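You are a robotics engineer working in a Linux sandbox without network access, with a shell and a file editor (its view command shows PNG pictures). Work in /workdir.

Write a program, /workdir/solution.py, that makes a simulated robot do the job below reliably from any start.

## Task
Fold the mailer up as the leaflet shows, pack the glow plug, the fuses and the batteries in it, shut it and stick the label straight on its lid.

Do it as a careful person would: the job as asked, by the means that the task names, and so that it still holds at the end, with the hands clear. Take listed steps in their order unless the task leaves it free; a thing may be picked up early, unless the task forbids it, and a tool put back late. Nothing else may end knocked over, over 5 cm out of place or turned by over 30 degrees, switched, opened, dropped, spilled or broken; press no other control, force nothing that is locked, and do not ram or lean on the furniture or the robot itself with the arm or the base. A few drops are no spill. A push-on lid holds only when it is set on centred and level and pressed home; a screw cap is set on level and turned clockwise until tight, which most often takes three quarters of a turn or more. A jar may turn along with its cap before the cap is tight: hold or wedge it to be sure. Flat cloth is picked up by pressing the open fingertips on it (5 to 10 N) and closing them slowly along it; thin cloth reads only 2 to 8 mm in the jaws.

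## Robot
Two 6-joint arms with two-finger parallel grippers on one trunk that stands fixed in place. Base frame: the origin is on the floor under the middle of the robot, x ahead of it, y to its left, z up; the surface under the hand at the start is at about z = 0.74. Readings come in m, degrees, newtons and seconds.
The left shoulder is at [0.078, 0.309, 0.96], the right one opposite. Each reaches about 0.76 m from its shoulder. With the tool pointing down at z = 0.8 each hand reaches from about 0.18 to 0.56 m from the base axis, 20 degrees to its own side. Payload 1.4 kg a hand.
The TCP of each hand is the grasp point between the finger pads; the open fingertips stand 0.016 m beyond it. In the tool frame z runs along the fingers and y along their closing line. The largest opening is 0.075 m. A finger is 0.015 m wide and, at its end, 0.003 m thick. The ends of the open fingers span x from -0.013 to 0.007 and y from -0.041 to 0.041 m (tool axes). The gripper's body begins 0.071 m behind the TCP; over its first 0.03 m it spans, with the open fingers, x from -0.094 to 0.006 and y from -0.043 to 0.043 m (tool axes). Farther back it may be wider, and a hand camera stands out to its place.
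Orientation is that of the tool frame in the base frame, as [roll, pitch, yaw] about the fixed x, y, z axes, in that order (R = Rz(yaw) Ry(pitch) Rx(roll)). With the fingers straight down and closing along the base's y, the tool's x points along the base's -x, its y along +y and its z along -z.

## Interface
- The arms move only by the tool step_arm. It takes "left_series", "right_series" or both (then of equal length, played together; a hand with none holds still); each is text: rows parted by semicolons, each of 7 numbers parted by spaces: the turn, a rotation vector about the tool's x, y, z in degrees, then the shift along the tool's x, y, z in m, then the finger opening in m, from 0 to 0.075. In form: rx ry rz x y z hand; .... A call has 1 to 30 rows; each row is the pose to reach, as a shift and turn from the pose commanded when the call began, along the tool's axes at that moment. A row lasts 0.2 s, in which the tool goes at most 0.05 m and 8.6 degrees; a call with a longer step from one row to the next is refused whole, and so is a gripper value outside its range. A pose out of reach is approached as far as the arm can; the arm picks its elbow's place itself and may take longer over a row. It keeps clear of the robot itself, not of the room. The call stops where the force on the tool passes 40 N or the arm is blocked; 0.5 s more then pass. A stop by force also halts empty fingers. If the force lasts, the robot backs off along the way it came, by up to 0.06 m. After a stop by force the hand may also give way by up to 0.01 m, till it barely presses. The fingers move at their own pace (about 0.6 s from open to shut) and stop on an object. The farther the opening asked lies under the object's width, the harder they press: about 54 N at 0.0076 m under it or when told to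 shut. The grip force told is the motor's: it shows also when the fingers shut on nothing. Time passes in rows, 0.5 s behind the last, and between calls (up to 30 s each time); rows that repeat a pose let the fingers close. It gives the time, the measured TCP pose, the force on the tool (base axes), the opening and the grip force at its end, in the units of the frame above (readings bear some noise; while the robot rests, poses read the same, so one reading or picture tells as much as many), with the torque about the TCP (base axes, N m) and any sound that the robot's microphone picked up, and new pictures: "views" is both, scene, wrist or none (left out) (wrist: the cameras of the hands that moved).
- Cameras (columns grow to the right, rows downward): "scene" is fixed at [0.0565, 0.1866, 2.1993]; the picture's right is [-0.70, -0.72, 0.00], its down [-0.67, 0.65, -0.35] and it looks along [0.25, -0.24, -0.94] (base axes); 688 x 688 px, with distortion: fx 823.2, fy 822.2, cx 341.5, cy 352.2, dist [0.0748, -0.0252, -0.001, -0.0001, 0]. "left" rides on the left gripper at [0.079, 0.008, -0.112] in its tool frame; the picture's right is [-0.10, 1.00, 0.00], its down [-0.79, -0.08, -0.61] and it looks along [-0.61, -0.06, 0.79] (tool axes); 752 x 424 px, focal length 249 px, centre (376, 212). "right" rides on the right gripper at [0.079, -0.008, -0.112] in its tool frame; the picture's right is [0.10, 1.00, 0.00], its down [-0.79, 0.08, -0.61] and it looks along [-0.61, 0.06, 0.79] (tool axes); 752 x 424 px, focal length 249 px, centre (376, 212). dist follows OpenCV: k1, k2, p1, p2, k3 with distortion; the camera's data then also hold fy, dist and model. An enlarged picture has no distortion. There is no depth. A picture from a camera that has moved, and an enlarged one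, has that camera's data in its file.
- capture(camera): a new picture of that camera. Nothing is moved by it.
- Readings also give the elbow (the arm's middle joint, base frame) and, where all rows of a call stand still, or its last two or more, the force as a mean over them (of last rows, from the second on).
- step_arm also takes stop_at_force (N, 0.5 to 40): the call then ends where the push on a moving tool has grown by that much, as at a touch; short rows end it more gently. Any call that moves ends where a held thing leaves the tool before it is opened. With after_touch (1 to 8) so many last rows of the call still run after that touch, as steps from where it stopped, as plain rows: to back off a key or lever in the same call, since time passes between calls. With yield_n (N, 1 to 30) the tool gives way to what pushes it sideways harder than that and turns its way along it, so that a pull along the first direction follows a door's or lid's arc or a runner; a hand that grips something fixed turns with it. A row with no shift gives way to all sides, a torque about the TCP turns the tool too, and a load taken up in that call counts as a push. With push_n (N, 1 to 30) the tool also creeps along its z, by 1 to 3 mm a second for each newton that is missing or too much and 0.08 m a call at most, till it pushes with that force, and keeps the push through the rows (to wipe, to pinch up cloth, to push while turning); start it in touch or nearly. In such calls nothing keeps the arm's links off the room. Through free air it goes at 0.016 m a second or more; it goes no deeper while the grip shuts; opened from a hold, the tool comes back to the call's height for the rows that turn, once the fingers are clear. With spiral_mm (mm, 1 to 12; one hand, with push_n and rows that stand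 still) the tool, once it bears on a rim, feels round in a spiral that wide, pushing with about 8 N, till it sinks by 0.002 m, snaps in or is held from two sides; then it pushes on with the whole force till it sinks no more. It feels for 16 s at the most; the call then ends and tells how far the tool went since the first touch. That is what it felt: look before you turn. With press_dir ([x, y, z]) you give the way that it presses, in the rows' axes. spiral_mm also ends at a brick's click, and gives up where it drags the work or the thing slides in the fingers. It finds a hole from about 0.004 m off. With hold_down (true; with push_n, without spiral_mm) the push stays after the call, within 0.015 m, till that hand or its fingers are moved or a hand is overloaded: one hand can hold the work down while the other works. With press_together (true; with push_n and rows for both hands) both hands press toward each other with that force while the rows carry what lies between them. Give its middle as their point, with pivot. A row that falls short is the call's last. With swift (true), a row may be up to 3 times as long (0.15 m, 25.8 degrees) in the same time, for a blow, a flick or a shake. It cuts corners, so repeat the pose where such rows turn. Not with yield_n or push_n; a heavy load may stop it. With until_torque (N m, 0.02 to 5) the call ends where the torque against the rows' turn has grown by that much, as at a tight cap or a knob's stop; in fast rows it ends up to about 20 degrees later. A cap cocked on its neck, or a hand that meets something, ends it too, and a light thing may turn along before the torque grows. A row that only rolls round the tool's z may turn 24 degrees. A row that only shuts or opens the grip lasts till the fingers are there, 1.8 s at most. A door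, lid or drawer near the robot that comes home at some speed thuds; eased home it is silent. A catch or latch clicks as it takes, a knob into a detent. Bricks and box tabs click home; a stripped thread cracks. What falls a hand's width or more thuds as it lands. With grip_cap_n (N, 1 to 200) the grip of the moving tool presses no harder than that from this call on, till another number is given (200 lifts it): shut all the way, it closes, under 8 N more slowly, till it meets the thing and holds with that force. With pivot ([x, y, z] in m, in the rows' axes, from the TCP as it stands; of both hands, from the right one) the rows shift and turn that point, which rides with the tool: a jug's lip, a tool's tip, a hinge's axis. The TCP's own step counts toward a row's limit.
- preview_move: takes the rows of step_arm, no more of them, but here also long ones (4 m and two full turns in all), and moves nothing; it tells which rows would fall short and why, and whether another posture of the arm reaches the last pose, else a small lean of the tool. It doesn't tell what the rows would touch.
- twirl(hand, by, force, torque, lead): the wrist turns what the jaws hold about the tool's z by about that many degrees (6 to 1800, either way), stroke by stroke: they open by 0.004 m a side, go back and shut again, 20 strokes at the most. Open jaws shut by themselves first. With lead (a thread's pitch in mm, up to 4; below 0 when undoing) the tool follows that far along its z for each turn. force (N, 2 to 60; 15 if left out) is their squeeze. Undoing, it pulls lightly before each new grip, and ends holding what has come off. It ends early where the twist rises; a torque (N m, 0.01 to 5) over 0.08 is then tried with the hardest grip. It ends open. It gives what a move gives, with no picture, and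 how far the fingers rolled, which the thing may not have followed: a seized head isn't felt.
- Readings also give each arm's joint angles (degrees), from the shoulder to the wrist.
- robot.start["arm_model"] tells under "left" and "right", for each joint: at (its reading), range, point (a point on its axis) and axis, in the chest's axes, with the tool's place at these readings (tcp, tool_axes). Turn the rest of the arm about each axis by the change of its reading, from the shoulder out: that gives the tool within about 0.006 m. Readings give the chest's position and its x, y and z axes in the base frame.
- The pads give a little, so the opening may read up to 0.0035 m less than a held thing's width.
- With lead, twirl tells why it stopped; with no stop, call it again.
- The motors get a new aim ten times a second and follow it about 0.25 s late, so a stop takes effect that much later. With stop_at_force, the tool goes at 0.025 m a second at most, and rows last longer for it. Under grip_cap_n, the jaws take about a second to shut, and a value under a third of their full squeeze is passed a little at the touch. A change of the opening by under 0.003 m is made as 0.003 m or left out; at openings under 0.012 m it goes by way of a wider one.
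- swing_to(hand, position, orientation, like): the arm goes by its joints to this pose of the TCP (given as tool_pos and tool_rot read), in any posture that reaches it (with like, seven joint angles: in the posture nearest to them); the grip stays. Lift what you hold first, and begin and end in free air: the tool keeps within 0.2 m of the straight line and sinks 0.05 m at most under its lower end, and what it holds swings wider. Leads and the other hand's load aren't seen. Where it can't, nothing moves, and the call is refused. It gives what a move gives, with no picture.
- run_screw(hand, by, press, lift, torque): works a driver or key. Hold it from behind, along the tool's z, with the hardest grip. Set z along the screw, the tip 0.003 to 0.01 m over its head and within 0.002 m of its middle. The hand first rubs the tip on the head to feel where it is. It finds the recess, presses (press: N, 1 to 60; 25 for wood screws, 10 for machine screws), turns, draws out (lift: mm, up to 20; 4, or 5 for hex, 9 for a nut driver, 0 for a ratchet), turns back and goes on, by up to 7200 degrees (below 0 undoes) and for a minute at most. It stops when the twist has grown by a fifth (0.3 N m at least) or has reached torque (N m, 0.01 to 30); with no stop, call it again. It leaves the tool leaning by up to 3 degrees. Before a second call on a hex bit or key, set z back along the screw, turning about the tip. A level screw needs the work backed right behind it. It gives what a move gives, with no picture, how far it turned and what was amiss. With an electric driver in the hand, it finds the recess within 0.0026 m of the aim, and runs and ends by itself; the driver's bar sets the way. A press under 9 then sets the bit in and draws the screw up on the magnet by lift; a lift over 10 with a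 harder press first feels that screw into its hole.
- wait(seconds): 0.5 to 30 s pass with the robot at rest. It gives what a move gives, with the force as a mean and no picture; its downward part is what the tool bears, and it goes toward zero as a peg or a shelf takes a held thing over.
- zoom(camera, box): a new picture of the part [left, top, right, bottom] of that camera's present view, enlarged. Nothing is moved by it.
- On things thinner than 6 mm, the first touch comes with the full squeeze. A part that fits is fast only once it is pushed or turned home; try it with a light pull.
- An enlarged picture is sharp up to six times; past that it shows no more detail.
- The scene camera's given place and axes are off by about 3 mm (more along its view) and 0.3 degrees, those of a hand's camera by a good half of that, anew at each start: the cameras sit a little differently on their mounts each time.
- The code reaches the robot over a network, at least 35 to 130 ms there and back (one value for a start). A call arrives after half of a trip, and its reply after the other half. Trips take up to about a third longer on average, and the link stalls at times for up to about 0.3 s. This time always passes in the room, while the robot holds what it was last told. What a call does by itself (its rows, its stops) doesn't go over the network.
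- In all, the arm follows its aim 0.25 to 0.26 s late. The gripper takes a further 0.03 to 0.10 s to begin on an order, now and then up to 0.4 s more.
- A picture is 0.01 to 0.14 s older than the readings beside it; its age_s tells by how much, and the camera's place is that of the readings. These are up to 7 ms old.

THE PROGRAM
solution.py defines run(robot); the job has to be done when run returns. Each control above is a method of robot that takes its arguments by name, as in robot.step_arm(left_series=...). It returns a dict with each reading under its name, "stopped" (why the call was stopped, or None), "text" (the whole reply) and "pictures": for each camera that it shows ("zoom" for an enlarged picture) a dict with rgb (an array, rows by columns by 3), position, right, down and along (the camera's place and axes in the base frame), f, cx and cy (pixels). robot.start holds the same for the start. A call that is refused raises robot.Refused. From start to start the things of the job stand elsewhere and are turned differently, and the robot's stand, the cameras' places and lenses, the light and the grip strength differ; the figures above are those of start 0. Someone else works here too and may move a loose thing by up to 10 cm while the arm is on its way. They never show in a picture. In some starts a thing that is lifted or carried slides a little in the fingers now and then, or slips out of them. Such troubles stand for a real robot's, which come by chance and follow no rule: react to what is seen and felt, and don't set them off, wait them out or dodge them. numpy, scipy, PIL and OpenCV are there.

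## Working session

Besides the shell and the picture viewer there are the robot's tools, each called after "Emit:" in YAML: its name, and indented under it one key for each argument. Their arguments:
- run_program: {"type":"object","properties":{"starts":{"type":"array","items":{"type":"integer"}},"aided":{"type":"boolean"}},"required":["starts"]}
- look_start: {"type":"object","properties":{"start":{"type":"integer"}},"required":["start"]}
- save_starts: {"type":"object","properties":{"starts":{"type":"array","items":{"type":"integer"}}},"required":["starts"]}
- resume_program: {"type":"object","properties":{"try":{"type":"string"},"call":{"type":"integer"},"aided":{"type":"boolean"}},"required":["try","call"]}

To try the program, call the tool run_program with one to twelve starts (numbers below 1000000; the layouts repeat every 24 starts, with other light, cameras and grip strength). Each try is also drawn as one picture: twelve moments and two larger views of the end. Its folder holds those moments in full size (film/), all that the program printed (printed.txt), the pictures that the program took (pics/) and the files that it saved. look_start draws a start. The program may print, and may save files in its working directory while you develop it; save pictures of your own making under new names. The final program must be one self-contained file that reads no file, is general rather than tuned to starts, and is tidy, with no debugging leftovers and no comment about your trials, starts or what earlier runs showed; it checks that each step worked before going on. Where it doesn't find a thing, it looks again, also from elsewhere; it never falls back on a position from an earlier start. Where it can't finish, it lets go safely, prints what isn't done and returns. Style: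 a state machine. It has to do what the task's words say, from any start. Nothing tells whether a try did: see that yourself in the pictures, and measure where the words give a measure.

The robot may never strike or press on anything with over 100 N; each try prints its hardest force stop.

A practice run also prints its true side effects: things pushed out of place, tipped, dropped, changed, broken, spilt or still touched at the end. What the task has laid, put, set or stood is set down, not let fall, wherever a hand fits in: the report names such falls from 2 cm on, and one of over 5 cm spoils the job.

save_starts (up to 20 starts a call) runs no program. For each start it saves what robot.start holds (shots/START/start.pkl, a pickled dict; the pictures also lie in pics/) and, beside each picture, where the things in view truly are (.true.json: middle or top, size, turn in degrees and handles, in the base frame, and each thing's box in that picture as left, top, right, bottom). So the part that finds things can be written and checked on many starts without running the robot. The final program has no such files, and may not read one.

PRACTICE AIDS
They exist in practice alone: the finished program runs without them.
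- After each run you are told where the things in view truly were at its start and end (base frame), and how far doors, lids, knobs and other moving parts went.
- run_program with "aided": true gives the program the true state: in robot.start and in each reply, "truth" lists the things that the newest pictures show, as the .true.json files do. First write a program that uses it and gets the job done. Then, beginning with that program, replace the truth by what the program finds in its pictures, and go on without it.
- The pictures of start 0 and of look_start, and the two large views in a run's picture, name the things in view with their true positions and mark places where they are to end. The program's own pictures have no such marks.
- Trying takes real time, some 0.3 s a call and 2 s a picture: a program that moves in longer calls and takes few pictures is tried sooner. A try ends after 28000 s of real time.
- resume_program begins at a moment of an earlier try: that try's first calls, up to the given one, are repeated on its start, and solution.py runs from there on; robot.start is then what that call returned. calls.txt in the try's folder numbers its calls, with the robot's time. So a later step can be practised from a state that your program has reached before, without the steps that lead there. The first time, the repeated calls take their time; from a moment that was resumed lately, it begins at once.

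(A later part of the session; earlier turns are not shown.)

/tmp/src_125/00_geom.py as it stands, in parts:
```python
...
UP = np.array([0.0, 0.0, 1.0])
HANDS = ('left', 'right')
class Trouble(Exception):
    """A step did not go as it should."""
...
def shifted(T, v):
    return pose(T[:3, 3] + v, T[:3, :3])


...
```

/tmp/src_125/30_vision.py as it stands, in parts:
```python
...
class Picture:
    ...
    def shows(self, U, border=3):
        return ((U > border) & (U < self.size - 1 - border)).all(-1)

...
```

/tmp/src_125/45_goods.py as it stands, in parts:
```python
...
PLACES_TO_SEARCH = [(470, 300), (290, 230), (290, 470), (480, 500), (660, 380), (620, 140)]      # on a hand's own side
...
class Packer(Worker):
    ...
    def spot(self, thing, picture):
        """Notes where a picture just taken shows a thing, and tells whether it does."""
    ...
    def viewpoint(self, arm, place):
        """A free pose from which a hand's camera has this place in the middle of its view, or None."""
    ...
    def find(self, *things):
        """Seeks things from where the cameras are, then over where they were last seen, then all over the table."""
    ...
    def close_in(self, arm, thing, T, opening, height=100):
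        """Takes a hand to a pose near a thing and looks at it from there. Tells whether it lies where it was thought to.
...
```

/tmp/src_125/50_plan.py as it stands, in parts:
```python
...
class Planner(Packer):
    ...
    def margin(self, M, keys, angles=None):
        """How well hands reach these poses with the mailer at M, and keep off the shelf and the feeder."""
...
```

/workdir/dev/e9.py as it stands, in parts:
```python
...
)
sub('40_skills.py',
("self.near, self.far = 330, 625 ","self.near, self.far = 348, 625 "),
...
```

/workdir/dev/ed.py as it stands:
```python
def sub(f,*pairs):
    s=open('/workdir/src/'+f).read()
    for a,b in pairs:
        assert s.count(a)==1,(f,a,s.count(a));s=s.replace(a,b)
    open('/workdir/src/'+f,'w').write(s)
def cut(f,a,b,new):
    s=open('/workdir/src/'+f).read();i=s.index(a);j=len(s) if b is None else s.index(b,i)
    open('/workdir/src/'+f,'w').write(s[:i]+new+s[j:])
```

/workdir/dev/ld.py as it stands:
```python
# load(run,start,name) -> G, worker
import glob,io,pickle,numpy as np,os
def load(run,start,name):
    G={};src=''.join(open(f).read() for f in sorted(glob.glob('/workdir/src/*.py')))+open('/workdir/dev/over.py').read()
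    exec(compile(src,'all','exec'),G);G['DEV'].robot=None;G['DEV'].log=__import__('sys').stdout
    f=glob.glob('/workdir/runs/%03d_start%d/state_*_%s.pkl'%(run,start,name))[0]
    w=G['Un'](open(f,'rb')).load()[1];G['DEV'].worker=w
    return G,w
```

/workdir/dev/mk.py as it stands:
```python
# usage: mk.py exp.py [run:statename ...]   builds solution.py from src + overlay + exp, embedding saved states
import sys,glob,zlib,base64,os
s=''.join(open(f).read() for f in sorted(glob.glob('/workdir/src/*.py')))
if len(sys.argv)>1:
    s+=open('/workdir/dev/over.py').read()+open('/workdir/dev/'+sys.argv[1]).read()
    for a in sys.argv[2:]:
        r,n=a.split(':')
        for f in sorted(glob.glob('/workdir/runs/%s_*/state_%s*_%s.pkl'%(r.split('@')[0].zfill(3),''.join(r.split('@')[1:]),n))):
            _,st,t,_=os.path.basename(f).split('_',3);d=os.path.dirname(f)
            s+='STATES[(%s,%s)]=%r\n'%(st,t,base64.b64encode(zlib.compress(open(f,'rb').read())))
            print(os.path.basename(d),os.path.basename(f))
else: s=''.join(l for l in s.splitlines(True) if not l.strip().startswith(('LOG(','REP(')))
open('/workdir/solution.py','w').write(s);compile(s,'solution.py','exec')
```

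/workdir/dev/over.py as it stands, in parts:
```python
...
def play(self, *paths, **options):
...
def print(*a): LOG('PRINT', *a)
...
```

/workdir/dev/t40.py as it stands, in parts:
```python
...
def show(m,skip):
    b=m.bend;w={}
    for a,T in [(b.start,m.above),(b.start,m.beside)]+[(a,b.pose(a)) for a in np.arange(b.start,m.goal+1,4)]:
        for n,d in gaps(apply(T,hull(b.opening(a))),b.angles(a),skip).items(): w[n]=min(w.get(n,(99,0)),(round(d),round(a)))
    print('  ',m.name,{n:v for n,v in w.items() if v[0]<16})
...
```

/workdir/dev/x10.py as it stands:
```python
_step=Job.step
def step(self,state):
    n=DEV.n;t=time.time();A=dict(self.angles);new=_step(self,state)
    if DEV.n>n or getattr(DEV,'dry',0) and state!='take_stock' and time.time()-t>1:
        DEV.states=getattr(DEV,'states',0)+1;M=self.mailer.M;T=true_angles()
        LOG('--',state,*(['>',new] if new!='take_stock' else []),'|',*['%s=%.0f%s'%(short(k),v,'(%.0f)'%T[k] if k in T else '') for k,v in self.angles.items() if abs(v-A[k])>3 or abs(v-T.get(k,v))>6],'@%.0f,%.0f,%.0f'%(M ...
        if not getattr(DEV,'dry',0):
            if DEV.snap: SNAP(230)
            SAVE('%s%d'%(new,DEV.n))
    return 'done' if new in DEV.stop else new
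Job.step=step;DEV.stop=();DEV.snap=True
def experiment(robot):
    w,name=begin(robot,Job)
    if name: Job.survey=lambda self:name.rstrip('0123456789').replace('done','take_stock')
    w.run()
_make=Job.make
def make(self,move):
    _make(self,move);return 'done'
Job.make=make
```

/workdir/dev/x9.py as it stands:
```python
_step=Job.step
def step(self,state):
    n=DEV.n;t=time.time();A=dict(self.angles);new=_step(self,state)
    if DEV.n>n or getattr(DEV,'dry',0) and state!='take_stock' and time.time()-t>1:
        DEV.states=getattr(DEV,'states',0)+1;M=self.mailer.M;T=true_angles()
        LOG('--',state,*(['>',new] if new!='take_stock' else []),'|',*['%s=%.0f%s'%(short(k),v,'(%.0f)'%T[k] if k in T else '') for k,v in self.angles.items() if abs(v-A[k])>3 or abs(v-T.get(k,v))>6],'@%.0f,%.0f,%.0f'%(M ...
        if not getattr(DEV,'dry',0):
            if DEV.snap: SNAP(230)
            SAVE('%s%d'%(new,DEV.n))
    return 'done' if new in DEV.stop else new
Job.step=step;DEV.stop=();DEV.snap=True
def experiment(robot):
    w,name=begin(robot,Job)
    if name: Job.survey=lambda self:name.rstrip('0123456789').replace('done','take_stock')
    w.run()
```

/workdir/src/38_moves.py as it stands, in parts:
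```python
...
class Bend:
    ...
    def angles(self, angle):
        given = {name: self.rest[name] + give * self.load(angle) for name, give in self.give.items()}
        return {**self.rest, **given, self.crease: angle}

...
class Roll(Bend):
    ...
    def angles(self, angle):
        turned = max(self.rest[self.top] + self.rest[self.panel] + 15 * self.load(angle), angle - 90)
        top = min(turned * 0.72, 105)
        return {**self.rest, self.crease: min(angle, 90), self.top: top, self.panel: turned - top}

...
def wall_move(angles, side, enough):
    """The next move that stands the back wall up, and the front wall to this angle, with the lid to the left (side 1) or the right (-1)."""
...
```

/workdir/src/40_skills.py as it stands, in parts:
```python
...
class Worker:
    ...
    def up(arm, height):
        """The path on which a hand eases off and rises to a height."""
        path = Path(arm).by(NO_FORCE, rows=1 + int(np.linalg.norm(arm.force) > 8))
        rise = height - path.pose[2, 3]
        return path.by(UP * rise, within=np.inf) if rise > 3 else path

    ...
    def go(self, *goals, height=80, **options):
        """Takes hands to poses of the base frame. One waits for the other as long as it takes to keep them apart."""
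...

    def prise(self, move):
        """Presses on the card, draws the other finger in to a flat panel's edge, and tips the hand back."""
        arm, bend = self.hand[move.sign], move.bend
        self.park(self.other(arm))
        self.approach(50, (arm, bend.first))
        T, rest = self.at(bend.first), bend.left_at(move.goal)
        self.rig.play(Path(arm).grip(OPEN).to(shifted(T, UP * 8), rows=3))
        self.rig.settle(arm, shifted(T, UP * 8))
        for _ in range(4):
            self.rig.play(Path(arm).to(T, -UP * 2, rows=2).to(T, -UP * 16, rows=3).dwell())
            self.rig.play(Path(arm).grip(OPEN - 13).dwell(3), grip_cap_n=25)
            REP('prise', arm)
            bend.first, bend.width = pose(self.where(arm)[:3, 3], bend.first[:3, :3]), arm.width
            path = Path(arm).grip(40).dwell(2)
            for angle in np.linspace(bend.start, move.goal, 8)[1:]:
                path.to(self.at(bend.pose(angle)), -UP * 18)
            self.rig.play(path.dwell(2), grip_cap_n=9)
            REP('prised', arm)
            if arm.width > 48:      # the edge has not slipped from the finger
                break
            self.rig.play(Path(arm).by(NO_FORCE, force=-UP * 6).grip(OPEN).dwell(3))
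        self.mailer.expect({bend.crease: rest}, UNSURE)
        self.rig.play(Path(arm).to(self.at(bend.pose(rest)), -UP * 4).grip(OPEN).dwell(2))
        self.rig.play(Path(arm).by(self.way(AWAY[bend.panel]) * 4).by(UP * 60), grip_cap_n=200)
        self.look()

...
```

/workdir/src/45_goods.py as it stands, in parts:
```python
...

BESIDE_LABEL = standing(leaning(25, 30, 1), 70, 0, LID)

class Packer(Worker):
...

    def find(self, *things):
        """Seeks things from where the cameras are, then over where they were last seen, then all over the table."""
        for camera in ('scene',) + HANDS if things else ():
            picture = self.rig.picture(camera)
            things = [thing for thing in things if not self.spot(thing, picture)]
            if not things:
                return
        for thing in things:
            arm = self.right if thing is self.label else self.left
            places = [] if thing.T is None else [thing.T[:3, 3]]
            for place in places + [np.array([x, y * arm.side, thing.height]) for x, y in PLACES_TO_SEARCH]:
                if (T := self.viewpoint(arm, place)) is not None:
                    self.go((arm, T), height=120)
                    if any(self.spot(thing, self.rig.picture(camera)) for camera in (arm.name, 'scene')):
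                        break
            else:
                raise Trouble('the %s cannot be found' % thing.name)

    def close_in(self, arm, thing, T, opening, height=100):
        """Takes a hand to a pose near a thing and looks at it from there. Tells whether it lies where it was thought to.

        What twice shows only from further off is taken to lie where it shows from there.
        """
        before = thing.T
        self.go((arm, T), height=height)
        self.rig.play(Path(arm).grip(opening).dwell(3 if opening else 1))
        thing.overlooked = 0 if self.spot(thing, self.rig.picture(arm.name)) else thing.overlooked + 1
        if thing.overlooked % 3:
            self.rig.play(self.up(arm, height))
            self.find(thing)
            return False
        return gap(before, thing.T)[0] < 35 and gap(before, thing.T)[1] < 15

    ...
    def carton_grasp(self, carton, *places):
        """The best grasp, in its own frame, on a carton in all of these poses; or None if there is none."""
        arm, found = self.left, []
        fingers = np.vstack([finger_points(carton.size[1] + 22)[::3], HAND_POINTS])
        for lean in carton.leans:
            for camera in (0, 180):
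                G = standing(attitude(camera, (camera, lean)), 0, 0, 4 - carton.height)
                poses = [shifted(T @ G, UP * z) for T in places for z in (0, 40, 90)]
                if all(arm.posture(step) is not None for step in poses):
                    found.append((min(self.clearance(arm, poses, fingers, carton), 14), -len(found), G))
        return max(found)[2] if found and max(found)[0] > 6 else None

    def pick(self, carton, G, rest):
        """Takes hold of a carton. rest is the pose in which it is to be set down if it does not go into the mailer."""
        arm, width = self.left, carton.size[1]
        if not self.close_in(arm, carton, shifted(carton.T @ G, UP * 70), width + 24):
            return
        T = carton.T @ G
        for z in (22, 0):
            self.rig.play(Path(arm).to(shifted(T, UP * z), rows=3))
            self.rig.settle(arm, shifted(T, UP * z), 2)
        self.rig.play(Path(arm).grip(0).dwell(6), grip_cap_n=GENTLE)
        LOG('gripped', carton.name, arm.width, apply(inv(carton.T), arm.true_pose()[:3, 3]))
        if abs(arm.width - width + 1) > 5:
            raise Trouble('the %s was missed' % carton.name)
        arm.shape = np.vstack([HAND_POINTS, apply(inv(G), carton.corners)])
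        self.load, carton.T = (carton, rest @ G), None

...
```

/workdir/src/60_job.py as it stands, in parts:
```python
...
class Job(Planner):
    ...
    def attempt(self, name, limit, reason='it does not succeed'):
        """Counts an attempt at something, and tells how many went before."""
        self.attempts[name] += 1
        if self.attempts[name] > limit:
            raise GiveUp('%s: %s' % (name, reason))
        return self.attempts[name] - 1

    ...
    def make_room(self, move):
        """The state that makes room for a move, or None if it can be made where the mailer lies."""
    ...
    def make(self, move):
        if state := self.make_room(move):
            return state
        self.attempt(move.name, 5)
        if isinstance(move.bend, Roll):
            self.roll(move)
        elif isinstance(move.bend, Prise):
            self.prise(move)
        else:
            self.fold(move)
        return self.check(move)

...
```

View /workdir/dev/a.png

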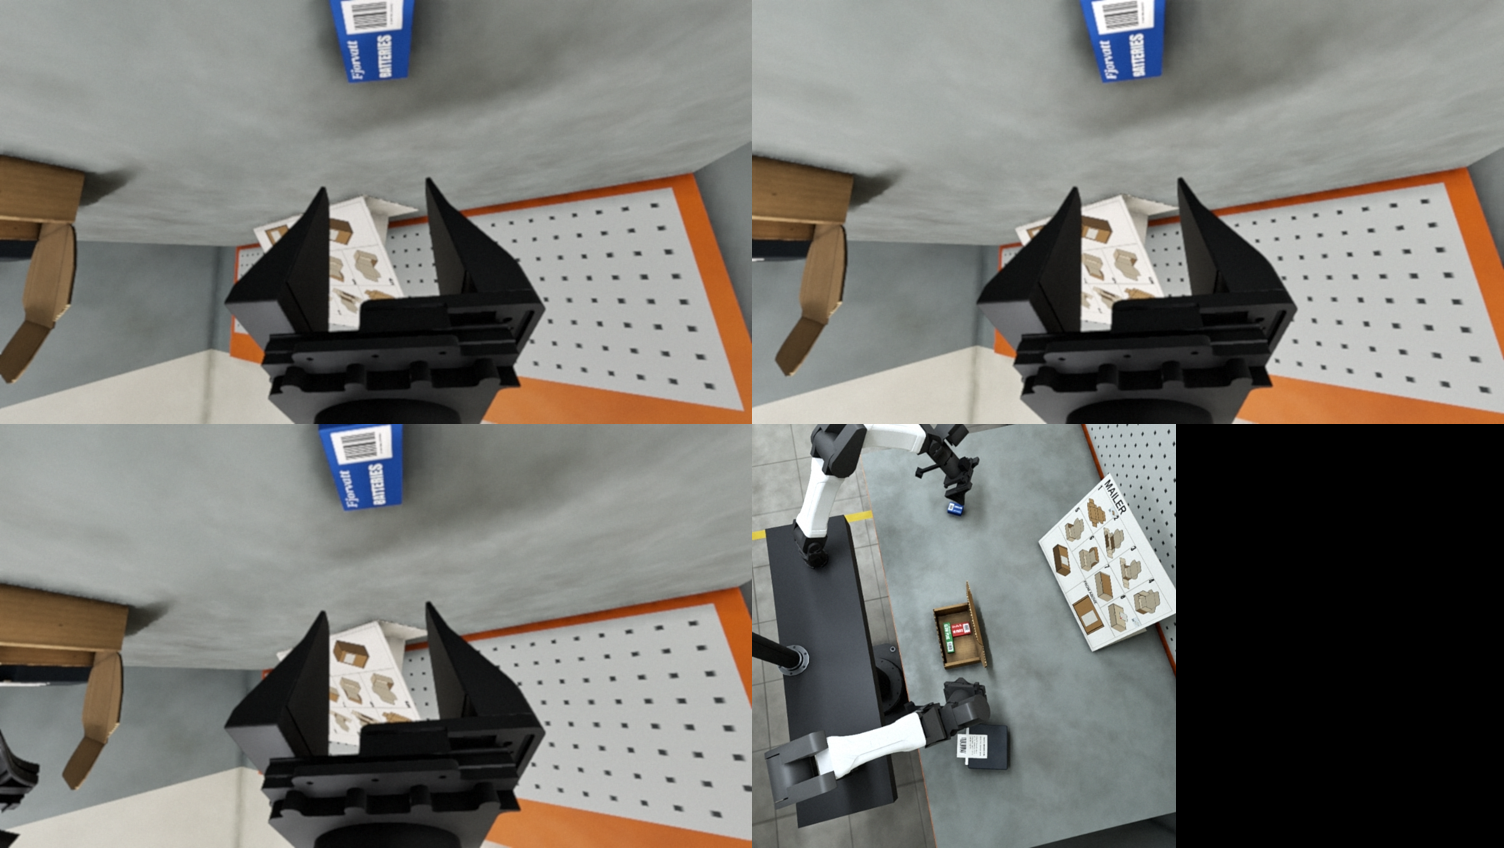

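```bash
cd /workdir; awk '$1>975 && $1<1075' runs/125_start150/log.txt | grep -E "spot|grip" | cut -c1-120;  grep -A3 -B12 "1363.0 s" runs/125_start150/calls.txt | tr '\n' ';'; echo; awk '$1>229 && $1<312' runs/125_start135/log.txt | grep -E "prise|see" | cut -c1-160;  grep -B6 "244.9 s" runs/125_start135/calls.txt | tr '\n' ';'; sed -n 200,300p src/10_arm.py
```

```text
992.9   spot fuses left (array([359.9, 524.5,   8.4]), 67)
1009.6 gripped fuses 0.0 [-0.  -0.8  0.4]
1041.2   spot fuses scene None
1041.2   spot batteries scene None
1041.2   spot fuses left (array([340.5, 447.2,   7.4]), 66)
1041.2   spot batteries left (array([438.3, 494.4,   4.7]), -19)
1050.6   spot fuses left (array([333.6, 446.7,   9.2]), 67)
1069.2 gripped fuses 38.7 [ 1.6 -1.2  0.1]
879 1348.9 s step_arm;880 1350.0 s wait;881 1350.1 s capture;882 1351.5 s step_arm;883 1352.7 s wait;884 1353.8 s wait;885 1353.9 s capture;886 1355.5 s step_arm;887 1356.6 s wait;888 1357.5 s step_arm;889 1358.6 s wait;890 1362.1 s step_arm;891 1363.0 s step_arm;892 1363.1 s zoom;893 1365.9 s step_arm;894 1366.7 s step_arm;
229.6   see14 lr ok 1009/40 d-1,3,0
238.8   see15 lr ok 642/34 d-2,-1,0
260.7   see16 lr ok 1022/40 d0,4,-0
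269.1   see17 lr ok 639/39 d-2,-1,-0
292.9   see18 lr ok 1021/45 d0,3,-0
301.9   see19 lr ok 635/40 d-1,-0,-0
173 238.8 s wait;174 238.9 s capture;175 239.0 s capture;176 240.7 s step_arm;177 241.7 s wait;178 243.6 s step_arm;179 244.9 s step_arm;        self.robot = robot
        self.arms = {name: Arm(name, robot.start) for name in HANDS}
        self.clicks = 0     # those heard and not yet accounted for
        self.resting = True

    def take(self, reply):
        for arm in self.arms.values():
            if arm.name + '_tool_pos' in reply:
                arm.read(reply)
        self.clicks += str(reply.get('heard')).count('click')
        return reply

    def play(self, *paths, loaded=False, **options):
        """Plays the paths together. Raises Trouble if the robot stops on the way or, when loaded, loses its load."""
        n, self.resting = max(len(p.rows) for p in paths), False
        arms = [p.dwell(n - len(p.rows)).arm for p in paths]
        rows = [[(p.arm.order(*p.rows[i][:2]), p.rows[i][2]) for p in paths] for i in range(n)]
        while rows:
            rows = self.short_steps(arms, rows)
            series = {arm.name + '_series': '; '.join(self.row_text(arm, *row[k]) for row in rows[:30])
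                      for k, arm in enumerate(arms)}
            reply = self.take(self.robot.step_arm(**series, **options))
            ends = [self.reached(arm, reply) for arm in arms]
            stopped, played = reply['stopped'], min(len(rows), *[row for row, _ in ends])
            for arm, (T, opening), (_, short) in zip(arms, rows[played - 1], ends):
                arm.command = blend(T, arm.reading, short / max(short, gap(T, arm.reading)[0], 1))
                arm.opening, arm.slack = opening, arm.slack + short
            if stopped and 'left the tool' in stopped and not loaded:
                played = min(int(re.search(r'\d+', stopped).group()), len(rows) - 1)
                for arm in arms:
                    arm.command, arm.slack = arm.reading, arm.slack + 1
            elif stopped:
                for arm in self.arms.values():
                    arm.resign()
                    arm.slack = 1.0
                raise Trouble(stopped)
            rows = rows[played:]
            if rows and played < 30 and max(arm.slack for arm in arms) > 25:
                raise Trouble('a hand cannot follow its way')

    @staticmethod
    def reached(arm, reply):
        """The row at which a call has ended if an arm fell short there, and by how much it did."""
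        for key, note in reply.items():
            if 'out of reach' in key and not any(name in key for name in HANDS if name != arm.name):
                short = re.search(r'short by ([\d.]+) m', note)
                return int(re.search(r'\d+', note).group()), 1 + 1000 * float(short.group(1)) if short else 10
        return 30, 0

    @staticmethod
    def short_steps(arms, rows):
        """The same rows, with more between those that lie too far apart."""
        steps, last = [], [arm.command for arm in arms]
        for row in rows:
            parts = max(int(max(d / 44, a / 8)) + 1 for d, a in map(gap, last, [T for T, _ in row]))
            for t in np.arange(1, parts + 1) / parts:
                steps.append([(blend(A, B, t), opening) for A, (B, opening) in zip(last, row)])
            last = [T for T, _ in row]
        return steps

    @staticmethod
    def row_text(arm, T, opening):
        D = TIP @ inv(arm.command) @ T @ inv(TIP)
        return ' '.join('%.5f' % v for v in np.r_[turn_of(D[:3, :3]), D[:3, 3] / 1000, opening / 1000])

    def swing_to(self, arm, q):
        """Moves an arm to joint angles by the robot's own means, after which its command is known."""
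        tool = arm.forward(q) @ inv(TIP)
        self.take(self.robot.swing_to(
            hand=arm.name, position=((tool[:3, 3] + UP * TABLE_Z) / 1000).tolist(),
            orientation=Rotation.from_matrix(tool[:3, :3]).as_euler('xyz', degrees=True).tolist(), like=np.insert(q, 2, 0).tolist()))
        self.resting = False
        self.rest()
        arm.resign()
        arm.command = tool @ TIP

    def settle(self, arm, T, within=1.5, tries=3):
        """Brings a free hand that is near a pose onto it."""
        for _ in range(tries):
            self.rest()
            if gap(arm.true_pose(), T)[0] <= within:
                break
            goal = arm.solve(T, arm.aim)[0]
            lag = arm.aim - (arm.angles + arm.offset)
            arm.trim = np.clip(arm.trim + 0.8 * lag, -1.5, 1.5)
            path = Path(arm)
            path.add(goal, NO_FORCE)
            self.play(path)

    def wait(self, seconds):
        self.take(self.robot.wait(seconds=seconds))

    def rest(self):
        """Waits until the arms have come to rest."""
        for _ in range(4):
            if not self.resting:
                before = np.array([arm.angles for arm in self.arms.values()])
                self.wait(0.5)
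                self.resting = abs(before - [arm.angles for arm in self.arms.values()]).max() < 1.2

    def picture(self, camera):
```

```bash
cd /workdir; grep -h TROUBLE runs/10[5-9]*/log.txt runs/11[0-2]*/log.txt runs/125*/log.txt | cut -d' ' -f2- | sed -E 's/^ *[0-9.]* *//; s/row [0-9]+/row N/; s/\(the readings.*//' | cut -c1-120 | sort | uniq -c | sort -rn | head -30; awk '$1>292 && $1<345' runs/125_start135/log.txt | grep -E "prise|--" | cut -c1-160; grep -h " prise " runs/110*/log.txt runs/112*/log.txt runs/125*/log.txt | python3 -c "
import sys,re
d=[list(map(float,re.findall(r'\[([^\]]*)\]',l)[2].split())) for l in sys.stdin]
import numpy as np; d=np.array(d); print(len(d),np.percentile(np.linalg.norm(d,axis=1),[0,10,50,90,97,100]).round(1))"
```

```text
      9 TROUBLE move_mailer Trouble('the mailer is out of reach') 
      4 TROUBLE shut_lid the right hand cannot reach its place
      2 TROUBLE raise_walls Trouble('stopped in row N (left hand): the force on the tool passed its limit at 40 N 
      2 TROUBLE pack Trouble('the batteries was missed') 
      2 TROUBLE move_mailer Trouble('stopped in row N (right hand): the force on the tool passed its limit at 40 N 
      2 TROUBLE move_carton Trouble('stopped in row N (left hand): the arm was blocked; the commanded pose is now the measured o
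      1 TROUBLE set_carton_in stopped in row N (left hand): the held thing left the tool; the commanded pose is now the measured
      1 TROUBLE set_carton_in Trouble('stopped in row N (left hand): the held thing left the tool; the commanded pose is now the
      1 TROUBLE seat_tabs the right hand did not come down on the card
      1 TROUBLE roll_sides stopped in row N (right hand): the force on the tool passed its limit at 40 N 
      1 TROUBLE roll_sides Trouble('stopped in row N (right hand): the force on the tool passed its limit at 40 N 
      1 TROUBLE peel_label Trouble('stopped in row N (right hand): the force on the tool passed its limit at 40 N 
      1 TROUBLE pack Trouble('the fuses was missed') 
      1 TROUBLE move_mailer a hand cannot follow its way
      1 TROUBLE move_carton Trouble('stopped in row N (left hand): the force on the tool passed its limit at 40 N 
      1 TROUBLE lay_label stopped in row N (right hand): the force on the tool passed its limit at 40 N 
292.9 -- recover | @387,82,8 @393,74,7 t0 c225
313.5 prise l [-37.3 -84.6   1.3] aim [-35.  -82.3   1.4] F [-0.6  1.  16.7] w 64.3 |  @393,74,7 t0
321.3 prised l [-35.7 -72.3  15.9] aim [-37.3 -78.3  22.4] F [ 0.9 -2.5 12.9] w 40.6 | fr=5 @393,75,7 t0
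327.7 prise l [-35.  -87.1   1.4] aim [-35.  -82.3   1.4] F [ 0.4 -0.2 17.7] w 62.7 | fr=5 @394,76,6 t0
335.9 prised l [-34.6 -79.9  20.5] aim [-35.  -81.   22.1] F [ 1.2 -3.8 14.6] w 53.8 | fr=43 @394,75,7 t0
341.8 -- raise_walls | fr=17(19) @386,84,8 @394,77,7 t0 c252
139 [11.2 15.2 17.5 19.7 20.4 21.5]
```

```bash
cd /workdir; cat > /tmp/e.py <<'E'
import sys; sys.path.insert(0,'dev')
from ed import *
cut('45_goods.py','    def find(self, *things):','    def close_in(','''    def find(self, *things):
        """Seeks things from where the cameras are, and then searches for those that do not show."""
        for camera in ('scene',) + HANDS:
            if things:
                picture = self.rig.picture(camera)
                things = [thing for thing in things if not self.spot(thing, picture)]
        for thing in things:
            self.search(thing)

    def search(self, thing):
        """Takes a hand's camera over the place where a thing was last seen, and then all over the table, until it shows."""
        arm = self.right if thing is self.label else self.left
        places = [] if thing.T is None else [thing.T[:3, 3]]
        for place in places + [np.array([x, y * arm.side, thing.height]) for x, y in PLACES_TO_SEARCH]:
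            if (T := self.viewpoint(arm, place)) is not None:
                self.go((arm, T), height=120)
                if any(self.spot(thing, self.rig.picture(camera)) for camera in (arm.name, 'scene')):
                    return
        raise Trouble('the %s cannot be found' % thing.name)

''')
sub('45_goods.py',
("""            self.rig.play(self.up(arm, height))
            self.find(thing)
            return False""","""            self.rig.play(self.up(arm, height))
            self.search(thing)
            return False"""),
("""                poses = [shifted(T @ G, UP * z) for T in places for z in (0, 40, 90)]
""","""                poses = [shifted(T @ G, UP * z) for T in places for z in (0, 40, 90)] + [stood_off(places[0] @ G)]
"""),
("shifted(carton.T @ G, UP * 70), width + 24)","stood_off(carton.T @ G), width + 24)"),
("'the %s was missed'","'the fingers missed the %s'"),
('''BESIDE_LABEL = standing''','''def stood_off(T):
    """The pose from which a hand's camera has a good view of what it is to grasp in this one."""
    return shifted(T, UP * 30 - T[:3, 2] * 55)


BESIDE_LABEL = standing'''))
sub('60_job.py',
("""        self.attempt(move.name, 5)
""","""        before = self.attempt(move.name, 5)
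"""),
("self.prise(move)","self.prise(move, (0, 12, -12)[before % 3])"))
sub('40_skills.py',
('''    def prise(self, move):
        """Presses on the card, draws the other finger in to a flat panel's edge, and tips the hand back."""
        arm, bend = self.hand[move.sign], move.bend
''','''    def prise(self, move, aside):
        """Presses on the card, draws the other finger in to a flat panel's edge, and tips the hand back."""
        arm, bend = self.hand[move.sign], move.bend
        bend.first = shifted(bend.first, [aside, 0, 0])
'''))
E
python3 /tmp/e.py; grep -n "def cut" -A6 dev/ed.py; ls runs/125_start133 | grep state | tr '\n' ' ' | cut -c1-1500 | tr ' ' '\n' | grep -E "_(79|82)[0-9][0-9]_"; python3 dev/mk.py x10.py 125@133:take_stock565 125@133:take_stock544 125@147:take_stock149
```

```text
6:def cut(f,a,b,new):
7-    s=open('/workdir/src/'+f).read();i=s.index(a);j=len(s) if b is None else s.index(b,i)
8-    open('/workdir/src/'+f,'w').write(s[:i]+new+s[j:])
state_133_7905_take_stock544.pkl
state_133_8223_take_stock565.pkl
125_start133 state_133_8223_take_stock565.pkl
125_start133 state_133_7905_take_stock544.pkl
125_start147 state_147_2164_take_stock149.pkl
```

Emit:
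resume_program:
  try: "125_start133"
  call: 565
  aided: true

```text
start 133: the program ran to its end; ended at 856 s after 21 calls; force stops 1, the hardest at 40 N; side effects: none; picture: runs/126_start133/film.png
truly, at the start (base frame, m): mailer middle [0.321, 0.012, 0.741], turned -100.0 degrees; glow plug middle [0.255, 0.336, 0.749], turned 150.0 degrees; mailer inside top [0.325, 0.012, 0.743], turned -100.0 degrees; fuses middle [0.617, 0.264, 0.748], turned 48.0 degrees; batteries middle [0.501, 0.196, 0.748], turned 174.0 degrees; label middle [0.493, -0.258, 0.815], turned -57.0 degrees; mailer right outer wall middle [0.299, -0.108, 0.741], turned to -0.0 degrees (shut 90.0, open 0.0); mailer right wall top middle [0.293, -0.14, 0.741], turned to 0.0 degrees (shut 90.0, open 0.0); mailer right back ear middle [0.383, -0.116, 0.741], turned to 0.0 degrees (shut 90.0, open 0.0); mailer right inner wall middle [0.287, -0.171, 0.741], turned to 0.0 degrees (shut 90.0, open 0.0); mailer right front ear middle [0.217, -0.085, 0.741], turned to -0.0 degrees (shut 90.0, open 0.0); mailer back wall middle [0.405, -0.003, 0.741], turned to -0.0 degrees (shut 90.0, open 0.0); mailer front wall middle [0.237, 0.028, 0.741], turned to 0.0 degrees (shut 90.0, open 0.0); mailer right lid wing middle [0.47, -0.12, 0.741], turned to 0.0 degrees (shut 90.0, open 0.0); mailer lid middle [0.488, -0.018, 0.741], turned to -0.0 degrees (shut 90.0, open 0.0); mailer left inner wall middle [0.355, 0.196, 0.741], turned to 0.0 degrees (shut 90.0, open 0.0)
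truly, at the end (base frame, m): mailer middle [0.407, 0.178, 0.741], turned -89.0 degrees; glow plug middle [0.314, 0.523, 0.749], turned 150.0 degrees; mailer inside top [0.411, 0.178, 0.743], turned -89.0 degrees; fuses middle [0.504, 0.462, 0.748], turned 48.0 degrees; batteries middle [0.561, 0.384, 0.748], turned 169.0 degrees; label middle [0.493, -0.258, 0.815], turned -57.0 degrees; mailer left inner wall middle [0.405, 0.365, 0.742], turned to 0.0 degrees (shut 90.0, open 0.0); mailer right inner wall middle [0.408, -0.007, 0.751], turned to 0.1 degrees (shut 90.0, open 0.0); mailer left wall top middle [0.405, 0.333, 0.742], turned to -0.0 degrees (shut 90.0, open 0.0); mailer left front ear middle [0.36, 0.264, 0.777], turned to 99.1 degrees (shut 90.0, open 0.0); mailer left outer wall middle [0.405, 0.301, 0.742], turned to 0.0 degrees (shut 90.0, open 0.0); mailer right wall top middle [0.408, 0.023, 0.742], turned to 15.9 degrees (shut 90.0, open 0.0); label feeder middle [0.528, -0.236, 0.777], turned -57.0 degrees; mailer right front ear middle [0.362, 0.088, 0.777], turned to 90.8 degrees (shut 90.0, open 0.0); mailer left back ear middle [0.455, 0.271, 0.778], turned to 83.2 degrees (shut 90.0, open 0.0); mailer right outer wall middle [0.408, 0.056, 0.742], turned to 0.0 degrees (shut 90.0, open 0.0)
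truly, parts that move: mailer right outer wall turns from 90 (shut) to 0 (open) degrees: -0 at the start, -0 to 14.6 on the way, 0 at the end; mailer right wall top turns from 90 (shut) to 0 (open) degrees: 0 at the start, 0 to 41.7 on the way, 15.9 at the end; mailer right back ear turns from 90 (shut) to 0 (open) degrees: 0 at the start, -0.1 to 136.6 on the way, 74.3 at the end; mailer right inner wall turns from 90 (shut) to 0 (open) degrees: 0 at the start, -1.6 to 14.4 on the way, 0.1 at the end; mailer right front ear turns from 90 (shut) to 0 (open) degrees: -0 at the start, -4.5 to 160.1 on the way, 90.8 at the end; mailer back wall turns from 90 (shut) to 0 (open) degrees: -0 at the start, -0.1 to 133.5 on the way, 58.7 at the end; mailer front wall turns from 90 (shut) to 0 (open) degrees: 0 at the start, 0 to 137 on the way, 65.1 at the end; mailer right lid wing turns from 90 (shut) to 0 (open) degrees: 0 at the start, 0 to 0.1 on the way, 0.1 at the end
```

Emit:
resume_program:
  try: "125_start147"
  call: 149
  aided: true

```text
start 147: the program ran to its end; ended at 218 s after 0 calls; force stops 0; side effects: none; picture: runs/127_start147/film.png
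truly, at the start (base frame, m): mailer middle [0.463, 0.122, 0.741], turned -92.0 degrees; glow plug middle [0.383, 0.494, 0.749], turned -162.0 degrees; mailer inside top [0.467, 0.122, 0.743], turned -92.0 degrees; fuses middle [0.605, 0.341, 0.748], turned -20.0 degrees; batteries middle [0.557, 0.425, 0.748], turned 69.0 degrees; label middle [0.534, -0.277, 0.815], turned -101.0 degrees; mailer right front ear middle [0.375, 0.01, 0.741], turned to -0.0 degrees (shut 90.0, open 0.0); mailer front wall middle [0.377, 0.125, 0.741], turned to 0.0 degrees (shut 90.0, open 0.0); mailer right wall top middle [0.458, -0.032, 0.741], turned to 0.0 degrees (shut 90.0, open 0.0); mailer right inner wall middle [0.457, -0.064, 0.741], turned to 0.0 degrees (shut 90.0, open 0.0); mailer right outer wall middle [0.459, 0.0, 0.741], turned to -0.0 degrees (shut 90.0, open 0.0); mailer right back ear middle [0.543, 0.005, 0.741], turned to 0.0 degrees (shut 90.0, open 0.0); mailer left front ear middle [0.382, 0.24, 0.741], turned to -0.0 degrees (shut 90.0, open 0.0); mailer back wall middle [0.548, 0.12, 0.741], turned to -0.0 degrees (shut 90.0, open 0.0); mailer left outer wall middle [0.466, 0.245, 0.741], turned to -0.0 degrees (shut 90.0, open 0.0); mailer right lid wing middle [0.63, 0.014, 0.741], turned to 0.0 degrees (shut 90.0, open 0.0)
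truly, at the end (base frame, m): mailer middle [0.405, 0.12, 0.742], turned -11.0 degrees; glow plug middle [0.383, 0.494, 0.749], turned -162.0 degrees; mailer inside top [0.406, 0.124, 0.743], turned -11.0 degrees; fuses middle [0.541, 0.515, 0.748], turned -19.0 degrees; batteries middle [0.557, 0.425, 0.748], turned 69.0 degrees; label middle [0.534, -0.277, 0.815], turned -101.0 degrees; mailer front wall middle [0.388, 0.038, 0.752], turned to 21.0 degrees (shut 90.0, open 0.0); mailer left front ear middle [0.276, 0.062, 0.751], turned to 0.1 degrees (shut 90.0, open 0.0); mailer left outer wall middle [0.285, 0.144, 0.742], turned to 0.1 degrees (shut 90.0, open 0.0); mailer right front ear middle [0.501, 0.017, 0.751], turned to 0.1 degrees (shut 90.0, open 0.0); mailer left wall top middle [0.253, 0.15, 0.742], turned to -0.0 degrees (shut 90.0, open 0.0); mailer left inner wall middle [0.222, 0.157, 0.742], turned to -0.0 degrees (shut 90.0, open 0.0); mailer back wall middle [0.422, 0.204, 0.742], turned to -0.0 degrees (shut 90.0, open 0.0); mailer right outer wall middle [0.525, 0.096, 0.742], turned to 0.1 degrees (shut 90.0, open 0.0); mailer left back ear middle [0.309, 0.225, 0.742], turned to 0.0 degrees (shut 90.0, open 0.0); mailer right wall top middle [0.557, 0.09, 0.742], turned to -0.0 degrees (shut 90.0, open 0.0)
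truly, parts that move: mailer right front ear turns from 90 (shut) to 0 (open) degrees: -0 at the start, -0 to 0.1 on the way, 0.1 at the end; mailer front wall turns from 90 (shut) to 0 (open) degrees: 0 at the start, 0 to 46.6 on the way, 21 at the end; mailer right wall top turns from 90 (shut) to 0 (open) degrees: 0 at the start, 0 to 0 on the way, -0 at the end; mailer right inner wall turns from 90 (shut) to 0 (open) degrees: 0 at the start, 0 to 0 on the way, 0 at the end; mailer right outer wall turns from 90 (shut) to 0 (open) degrees: -0 at the start, -0 to 0.1 on the way, 0.1 at the end; mailer right back ear turns from 90 (shut) to 0 (open) degrees: 0 at the start, 0 to 0 on the way, 0 at the end; mailer left front ear turns from 90 (shut) to 0 (open) degrees: -0 at the start, -0 to 0.1 on the way, 0.1 at the end; mailer back wall turns from 90 (shut) to 0 (open) degrees: -0 at the start, -0 to -0 on the way, -0 at the end
```

```bash
cd /workdir; sed -i "s/    _make(self,move);return 'done'/    s=_make(self,move);return 'done' if s=='take_stock' else s/" dev/x10.py; cat > dev/t48.py <<'E'
import sys,builtins,glob; sys.path.insert(0,'dev')
from ld import *
G,w=load(125,147,'take_stock149'); globals().update(G); print=builtins.print
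w.cramped=False
import time
for ang in ({}, {'back':70}):
  w.angles.update(ang)
  mv=wall_move(w.angles,w.side,w.front_enough); print(mv.name, w.margin(w.mailer.M,mv.keys))
  old=dict(w.sites)
  for yaw in (-25,-12,12,25):
    w.sites=dict(old); w.mailer.place(401,125,yaw); w.cramped=True; t=time.time()
    s=w.make_room(mv); g=w.sites[mv.name][0]
    print(yaw,s,g[:2,3],round(w.margin(g,mv.keys)),round(time.time()-t,1))
  w.sites=old; w.mailer.place(401,125,-11.5)
E
python3 dev/t48.py | grep -v " site "; python3 dev/mk.py x10.py 125@147:take_stock149
```

```text
bending the back to 131 degrees -100
-25 lay_plan [405. 120.] -100 0.1
-12 move_mailer [405.  20.] 29 0.4
12 None [425. 140.] 45 0.5
25 move_mailer [425.  40.] -31 0.6
bending the front to 139 degrees 25.349601252245918
-25 move_mailer [425. 120.] 30 0.5
-12 None [425. 120.] 49 0.6
12 None [425. 120.] 51 0.5
25 None [405. 120.] 36 0.5
125_start147 state_147_2164_take_stock149.pkl
```

Emit:
resume_program:
  try: "125_start147"
  call: 149
  aided: true

```text
start 147: the program ran to its end; ended at 281 s after 45 calls; force stops 0; side effects: none; picture: runs/128_start147/film.png
truly, at the start (base frame, m): mailer middle [0.463, 0.122, 0.741], turned -92.0 degrees; glow plug middle [0.383, 0.494, 0.749], turned -162.0 degrees; mailer inside top [0.467, 0.122, 0.743], turned -92.0 degrees; fuses middle [0.605, 0.341, 0.748], turned -20.0 degrees; batteries middle [0.557, 0.425, 0.748], turned 69.0 degrees; label middle [0.534, -0.277, 0.815], turned -101.0 degrees; mailer right front ear middle [0.375, 0.01, 0.741], turned to -0.0 degrees (shut 90.0, open 0.0); mailer front wall middle [0.377, 0.125, 0.741], turned to 0.0 degrees (shut 90.0, open 0.0); mailer right wall top middle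 [0.458, -0.032, 0.741], turned to 0.0 degrees (shut 90.0, open 0.0); mailer right inner wall middle [0.457, -0.064, 0.741], turned to 0.0 degrees (shut 90.0, open 0.0); mailer right outer wall middle [0.459, 0.0, 0.741], turned to -0.0 degrees (shut 90.0, open 0.0); mailer right back ear middle [0.543, 0.005, 0.741], turned to 0.0 degrees (shut 90.0, open 0.0); mailer left front ear middle [0.382, 0.24, 0.741], turned to -0.0 degrees (shut 90.0, open 0.0); mailer back wall middle [0.548, 0.12, 0.741], turned to -0.0 degrees (shut 90.0, open 0.0); mailer left outer wall middle [0.466, 0.245, 0.741], turned to -0.0 degrees (shut 90.0, open 0.0); mailer right lid wing middle [0.63, 0.014, 0.741], turned to 0.0 degrees (shut 90.0, open 0.0)
truly, at the end (base frame, m): mailer middle [0.413, 0.119, 0.741], turned -5.0 degrees; glow plug middle [0.383, 0.494, 0.749], turned -162.0 degrees; mailer inside top [0.413, 0.123, 0.743], turned -5.0 degrees; fuses middle [0.541, 0.515, 0.748], turned -19.0 degrees; batteries middle [0.557, 0.425, 0.748], turned 69.0 degrees; label middle [0.534, -0.277, 0.815], turned -101.0 degrees; mailer tuck flap middle [0.422, 0.222, 0.927], turned to 21.4 degrees (shut 90.0, open 0.0); mailer front wall middle [0.405, 0.036, 0.752], turned to 21.0 degrees (shut 90.0, open 0.0); mailer back wall middle [0.418, 0.184, 0.769], turned to 72.2 degrees (shut 90.0, open 0.0); mailer lid middle [0.421, 0.208, 0.849], turned to 1.3 degrees (shut 90.0, open 0.0); mailer right front ear middle [0.52, 0.027, 0.751], turned to 0.1 degrees (shut 90.0, open 0.0); mailer left front ear middle [0.291, 0.047, 0.751], turned to 0.1 degrees (shut 90.0, open 0.0); mailer left lid wing middle [0.318, 0.218, 0.85], turned to 0.1 degrees (shut 90.0, open 0.0); mailer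 right outer wall middle [0.535, 0.108, 0.742], turned to 0.0 degrees (shut 90.0, open 0.0); mailer left outer wall middle [0.291, 0.13, 0.742], turned to 0.0 degrees (shut 90.0, open 0.0); mailer right lid wing middle [0.524, 0.199, 0.85], turned to 0.0 degrees (shut 90.0, open 0.0)
truly, parts that move: mailer right front ear turns from 90 (shut) to 0 (open) degrees: -0 at the start, -0 to 0.1 on the way, 0.1 at the end; mailer front wall turns from 90 (shut) to 0 (open) degrees: 0 at the start, 0 to 21 on the way, 21 at the end; mailer right wall top turns from 90 (shut) to 0 (open) degrees: 0 at the start, 0 to 0 on the way, -0 at the end; mailer right inner wall turns from 90 (shut) to 0 (open) degrees: 0 at the start, 0 to 0 on the way, 0 at the end; mailer right outer wall turns from 90 (shut) to 0 (open) degrees: -0 at the start, -0 to 0.1 on the way, 0 at the end; mailer right back ear turns from 90 (shut) to 0 (open) degrees: 0 at the start, 0 to 0 on the way, 0 at the end; mailer left front ear turns from 90 (shut) to 0 (open) degrees: -0 at the start, -0 to 0.1 on the way, 0.1 at the end; mailer back wall turns from 90 (shut) to 0 (open) degrees: -0 at the start, -0 to 132.7 on the way, 72.2 at the end
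```

```bash
cd /workdir; python3 dev/mk.py x9.py; rm -rf /tmp/src_129; cp -r src /tmp/src_129
```

```text
(no output)
```

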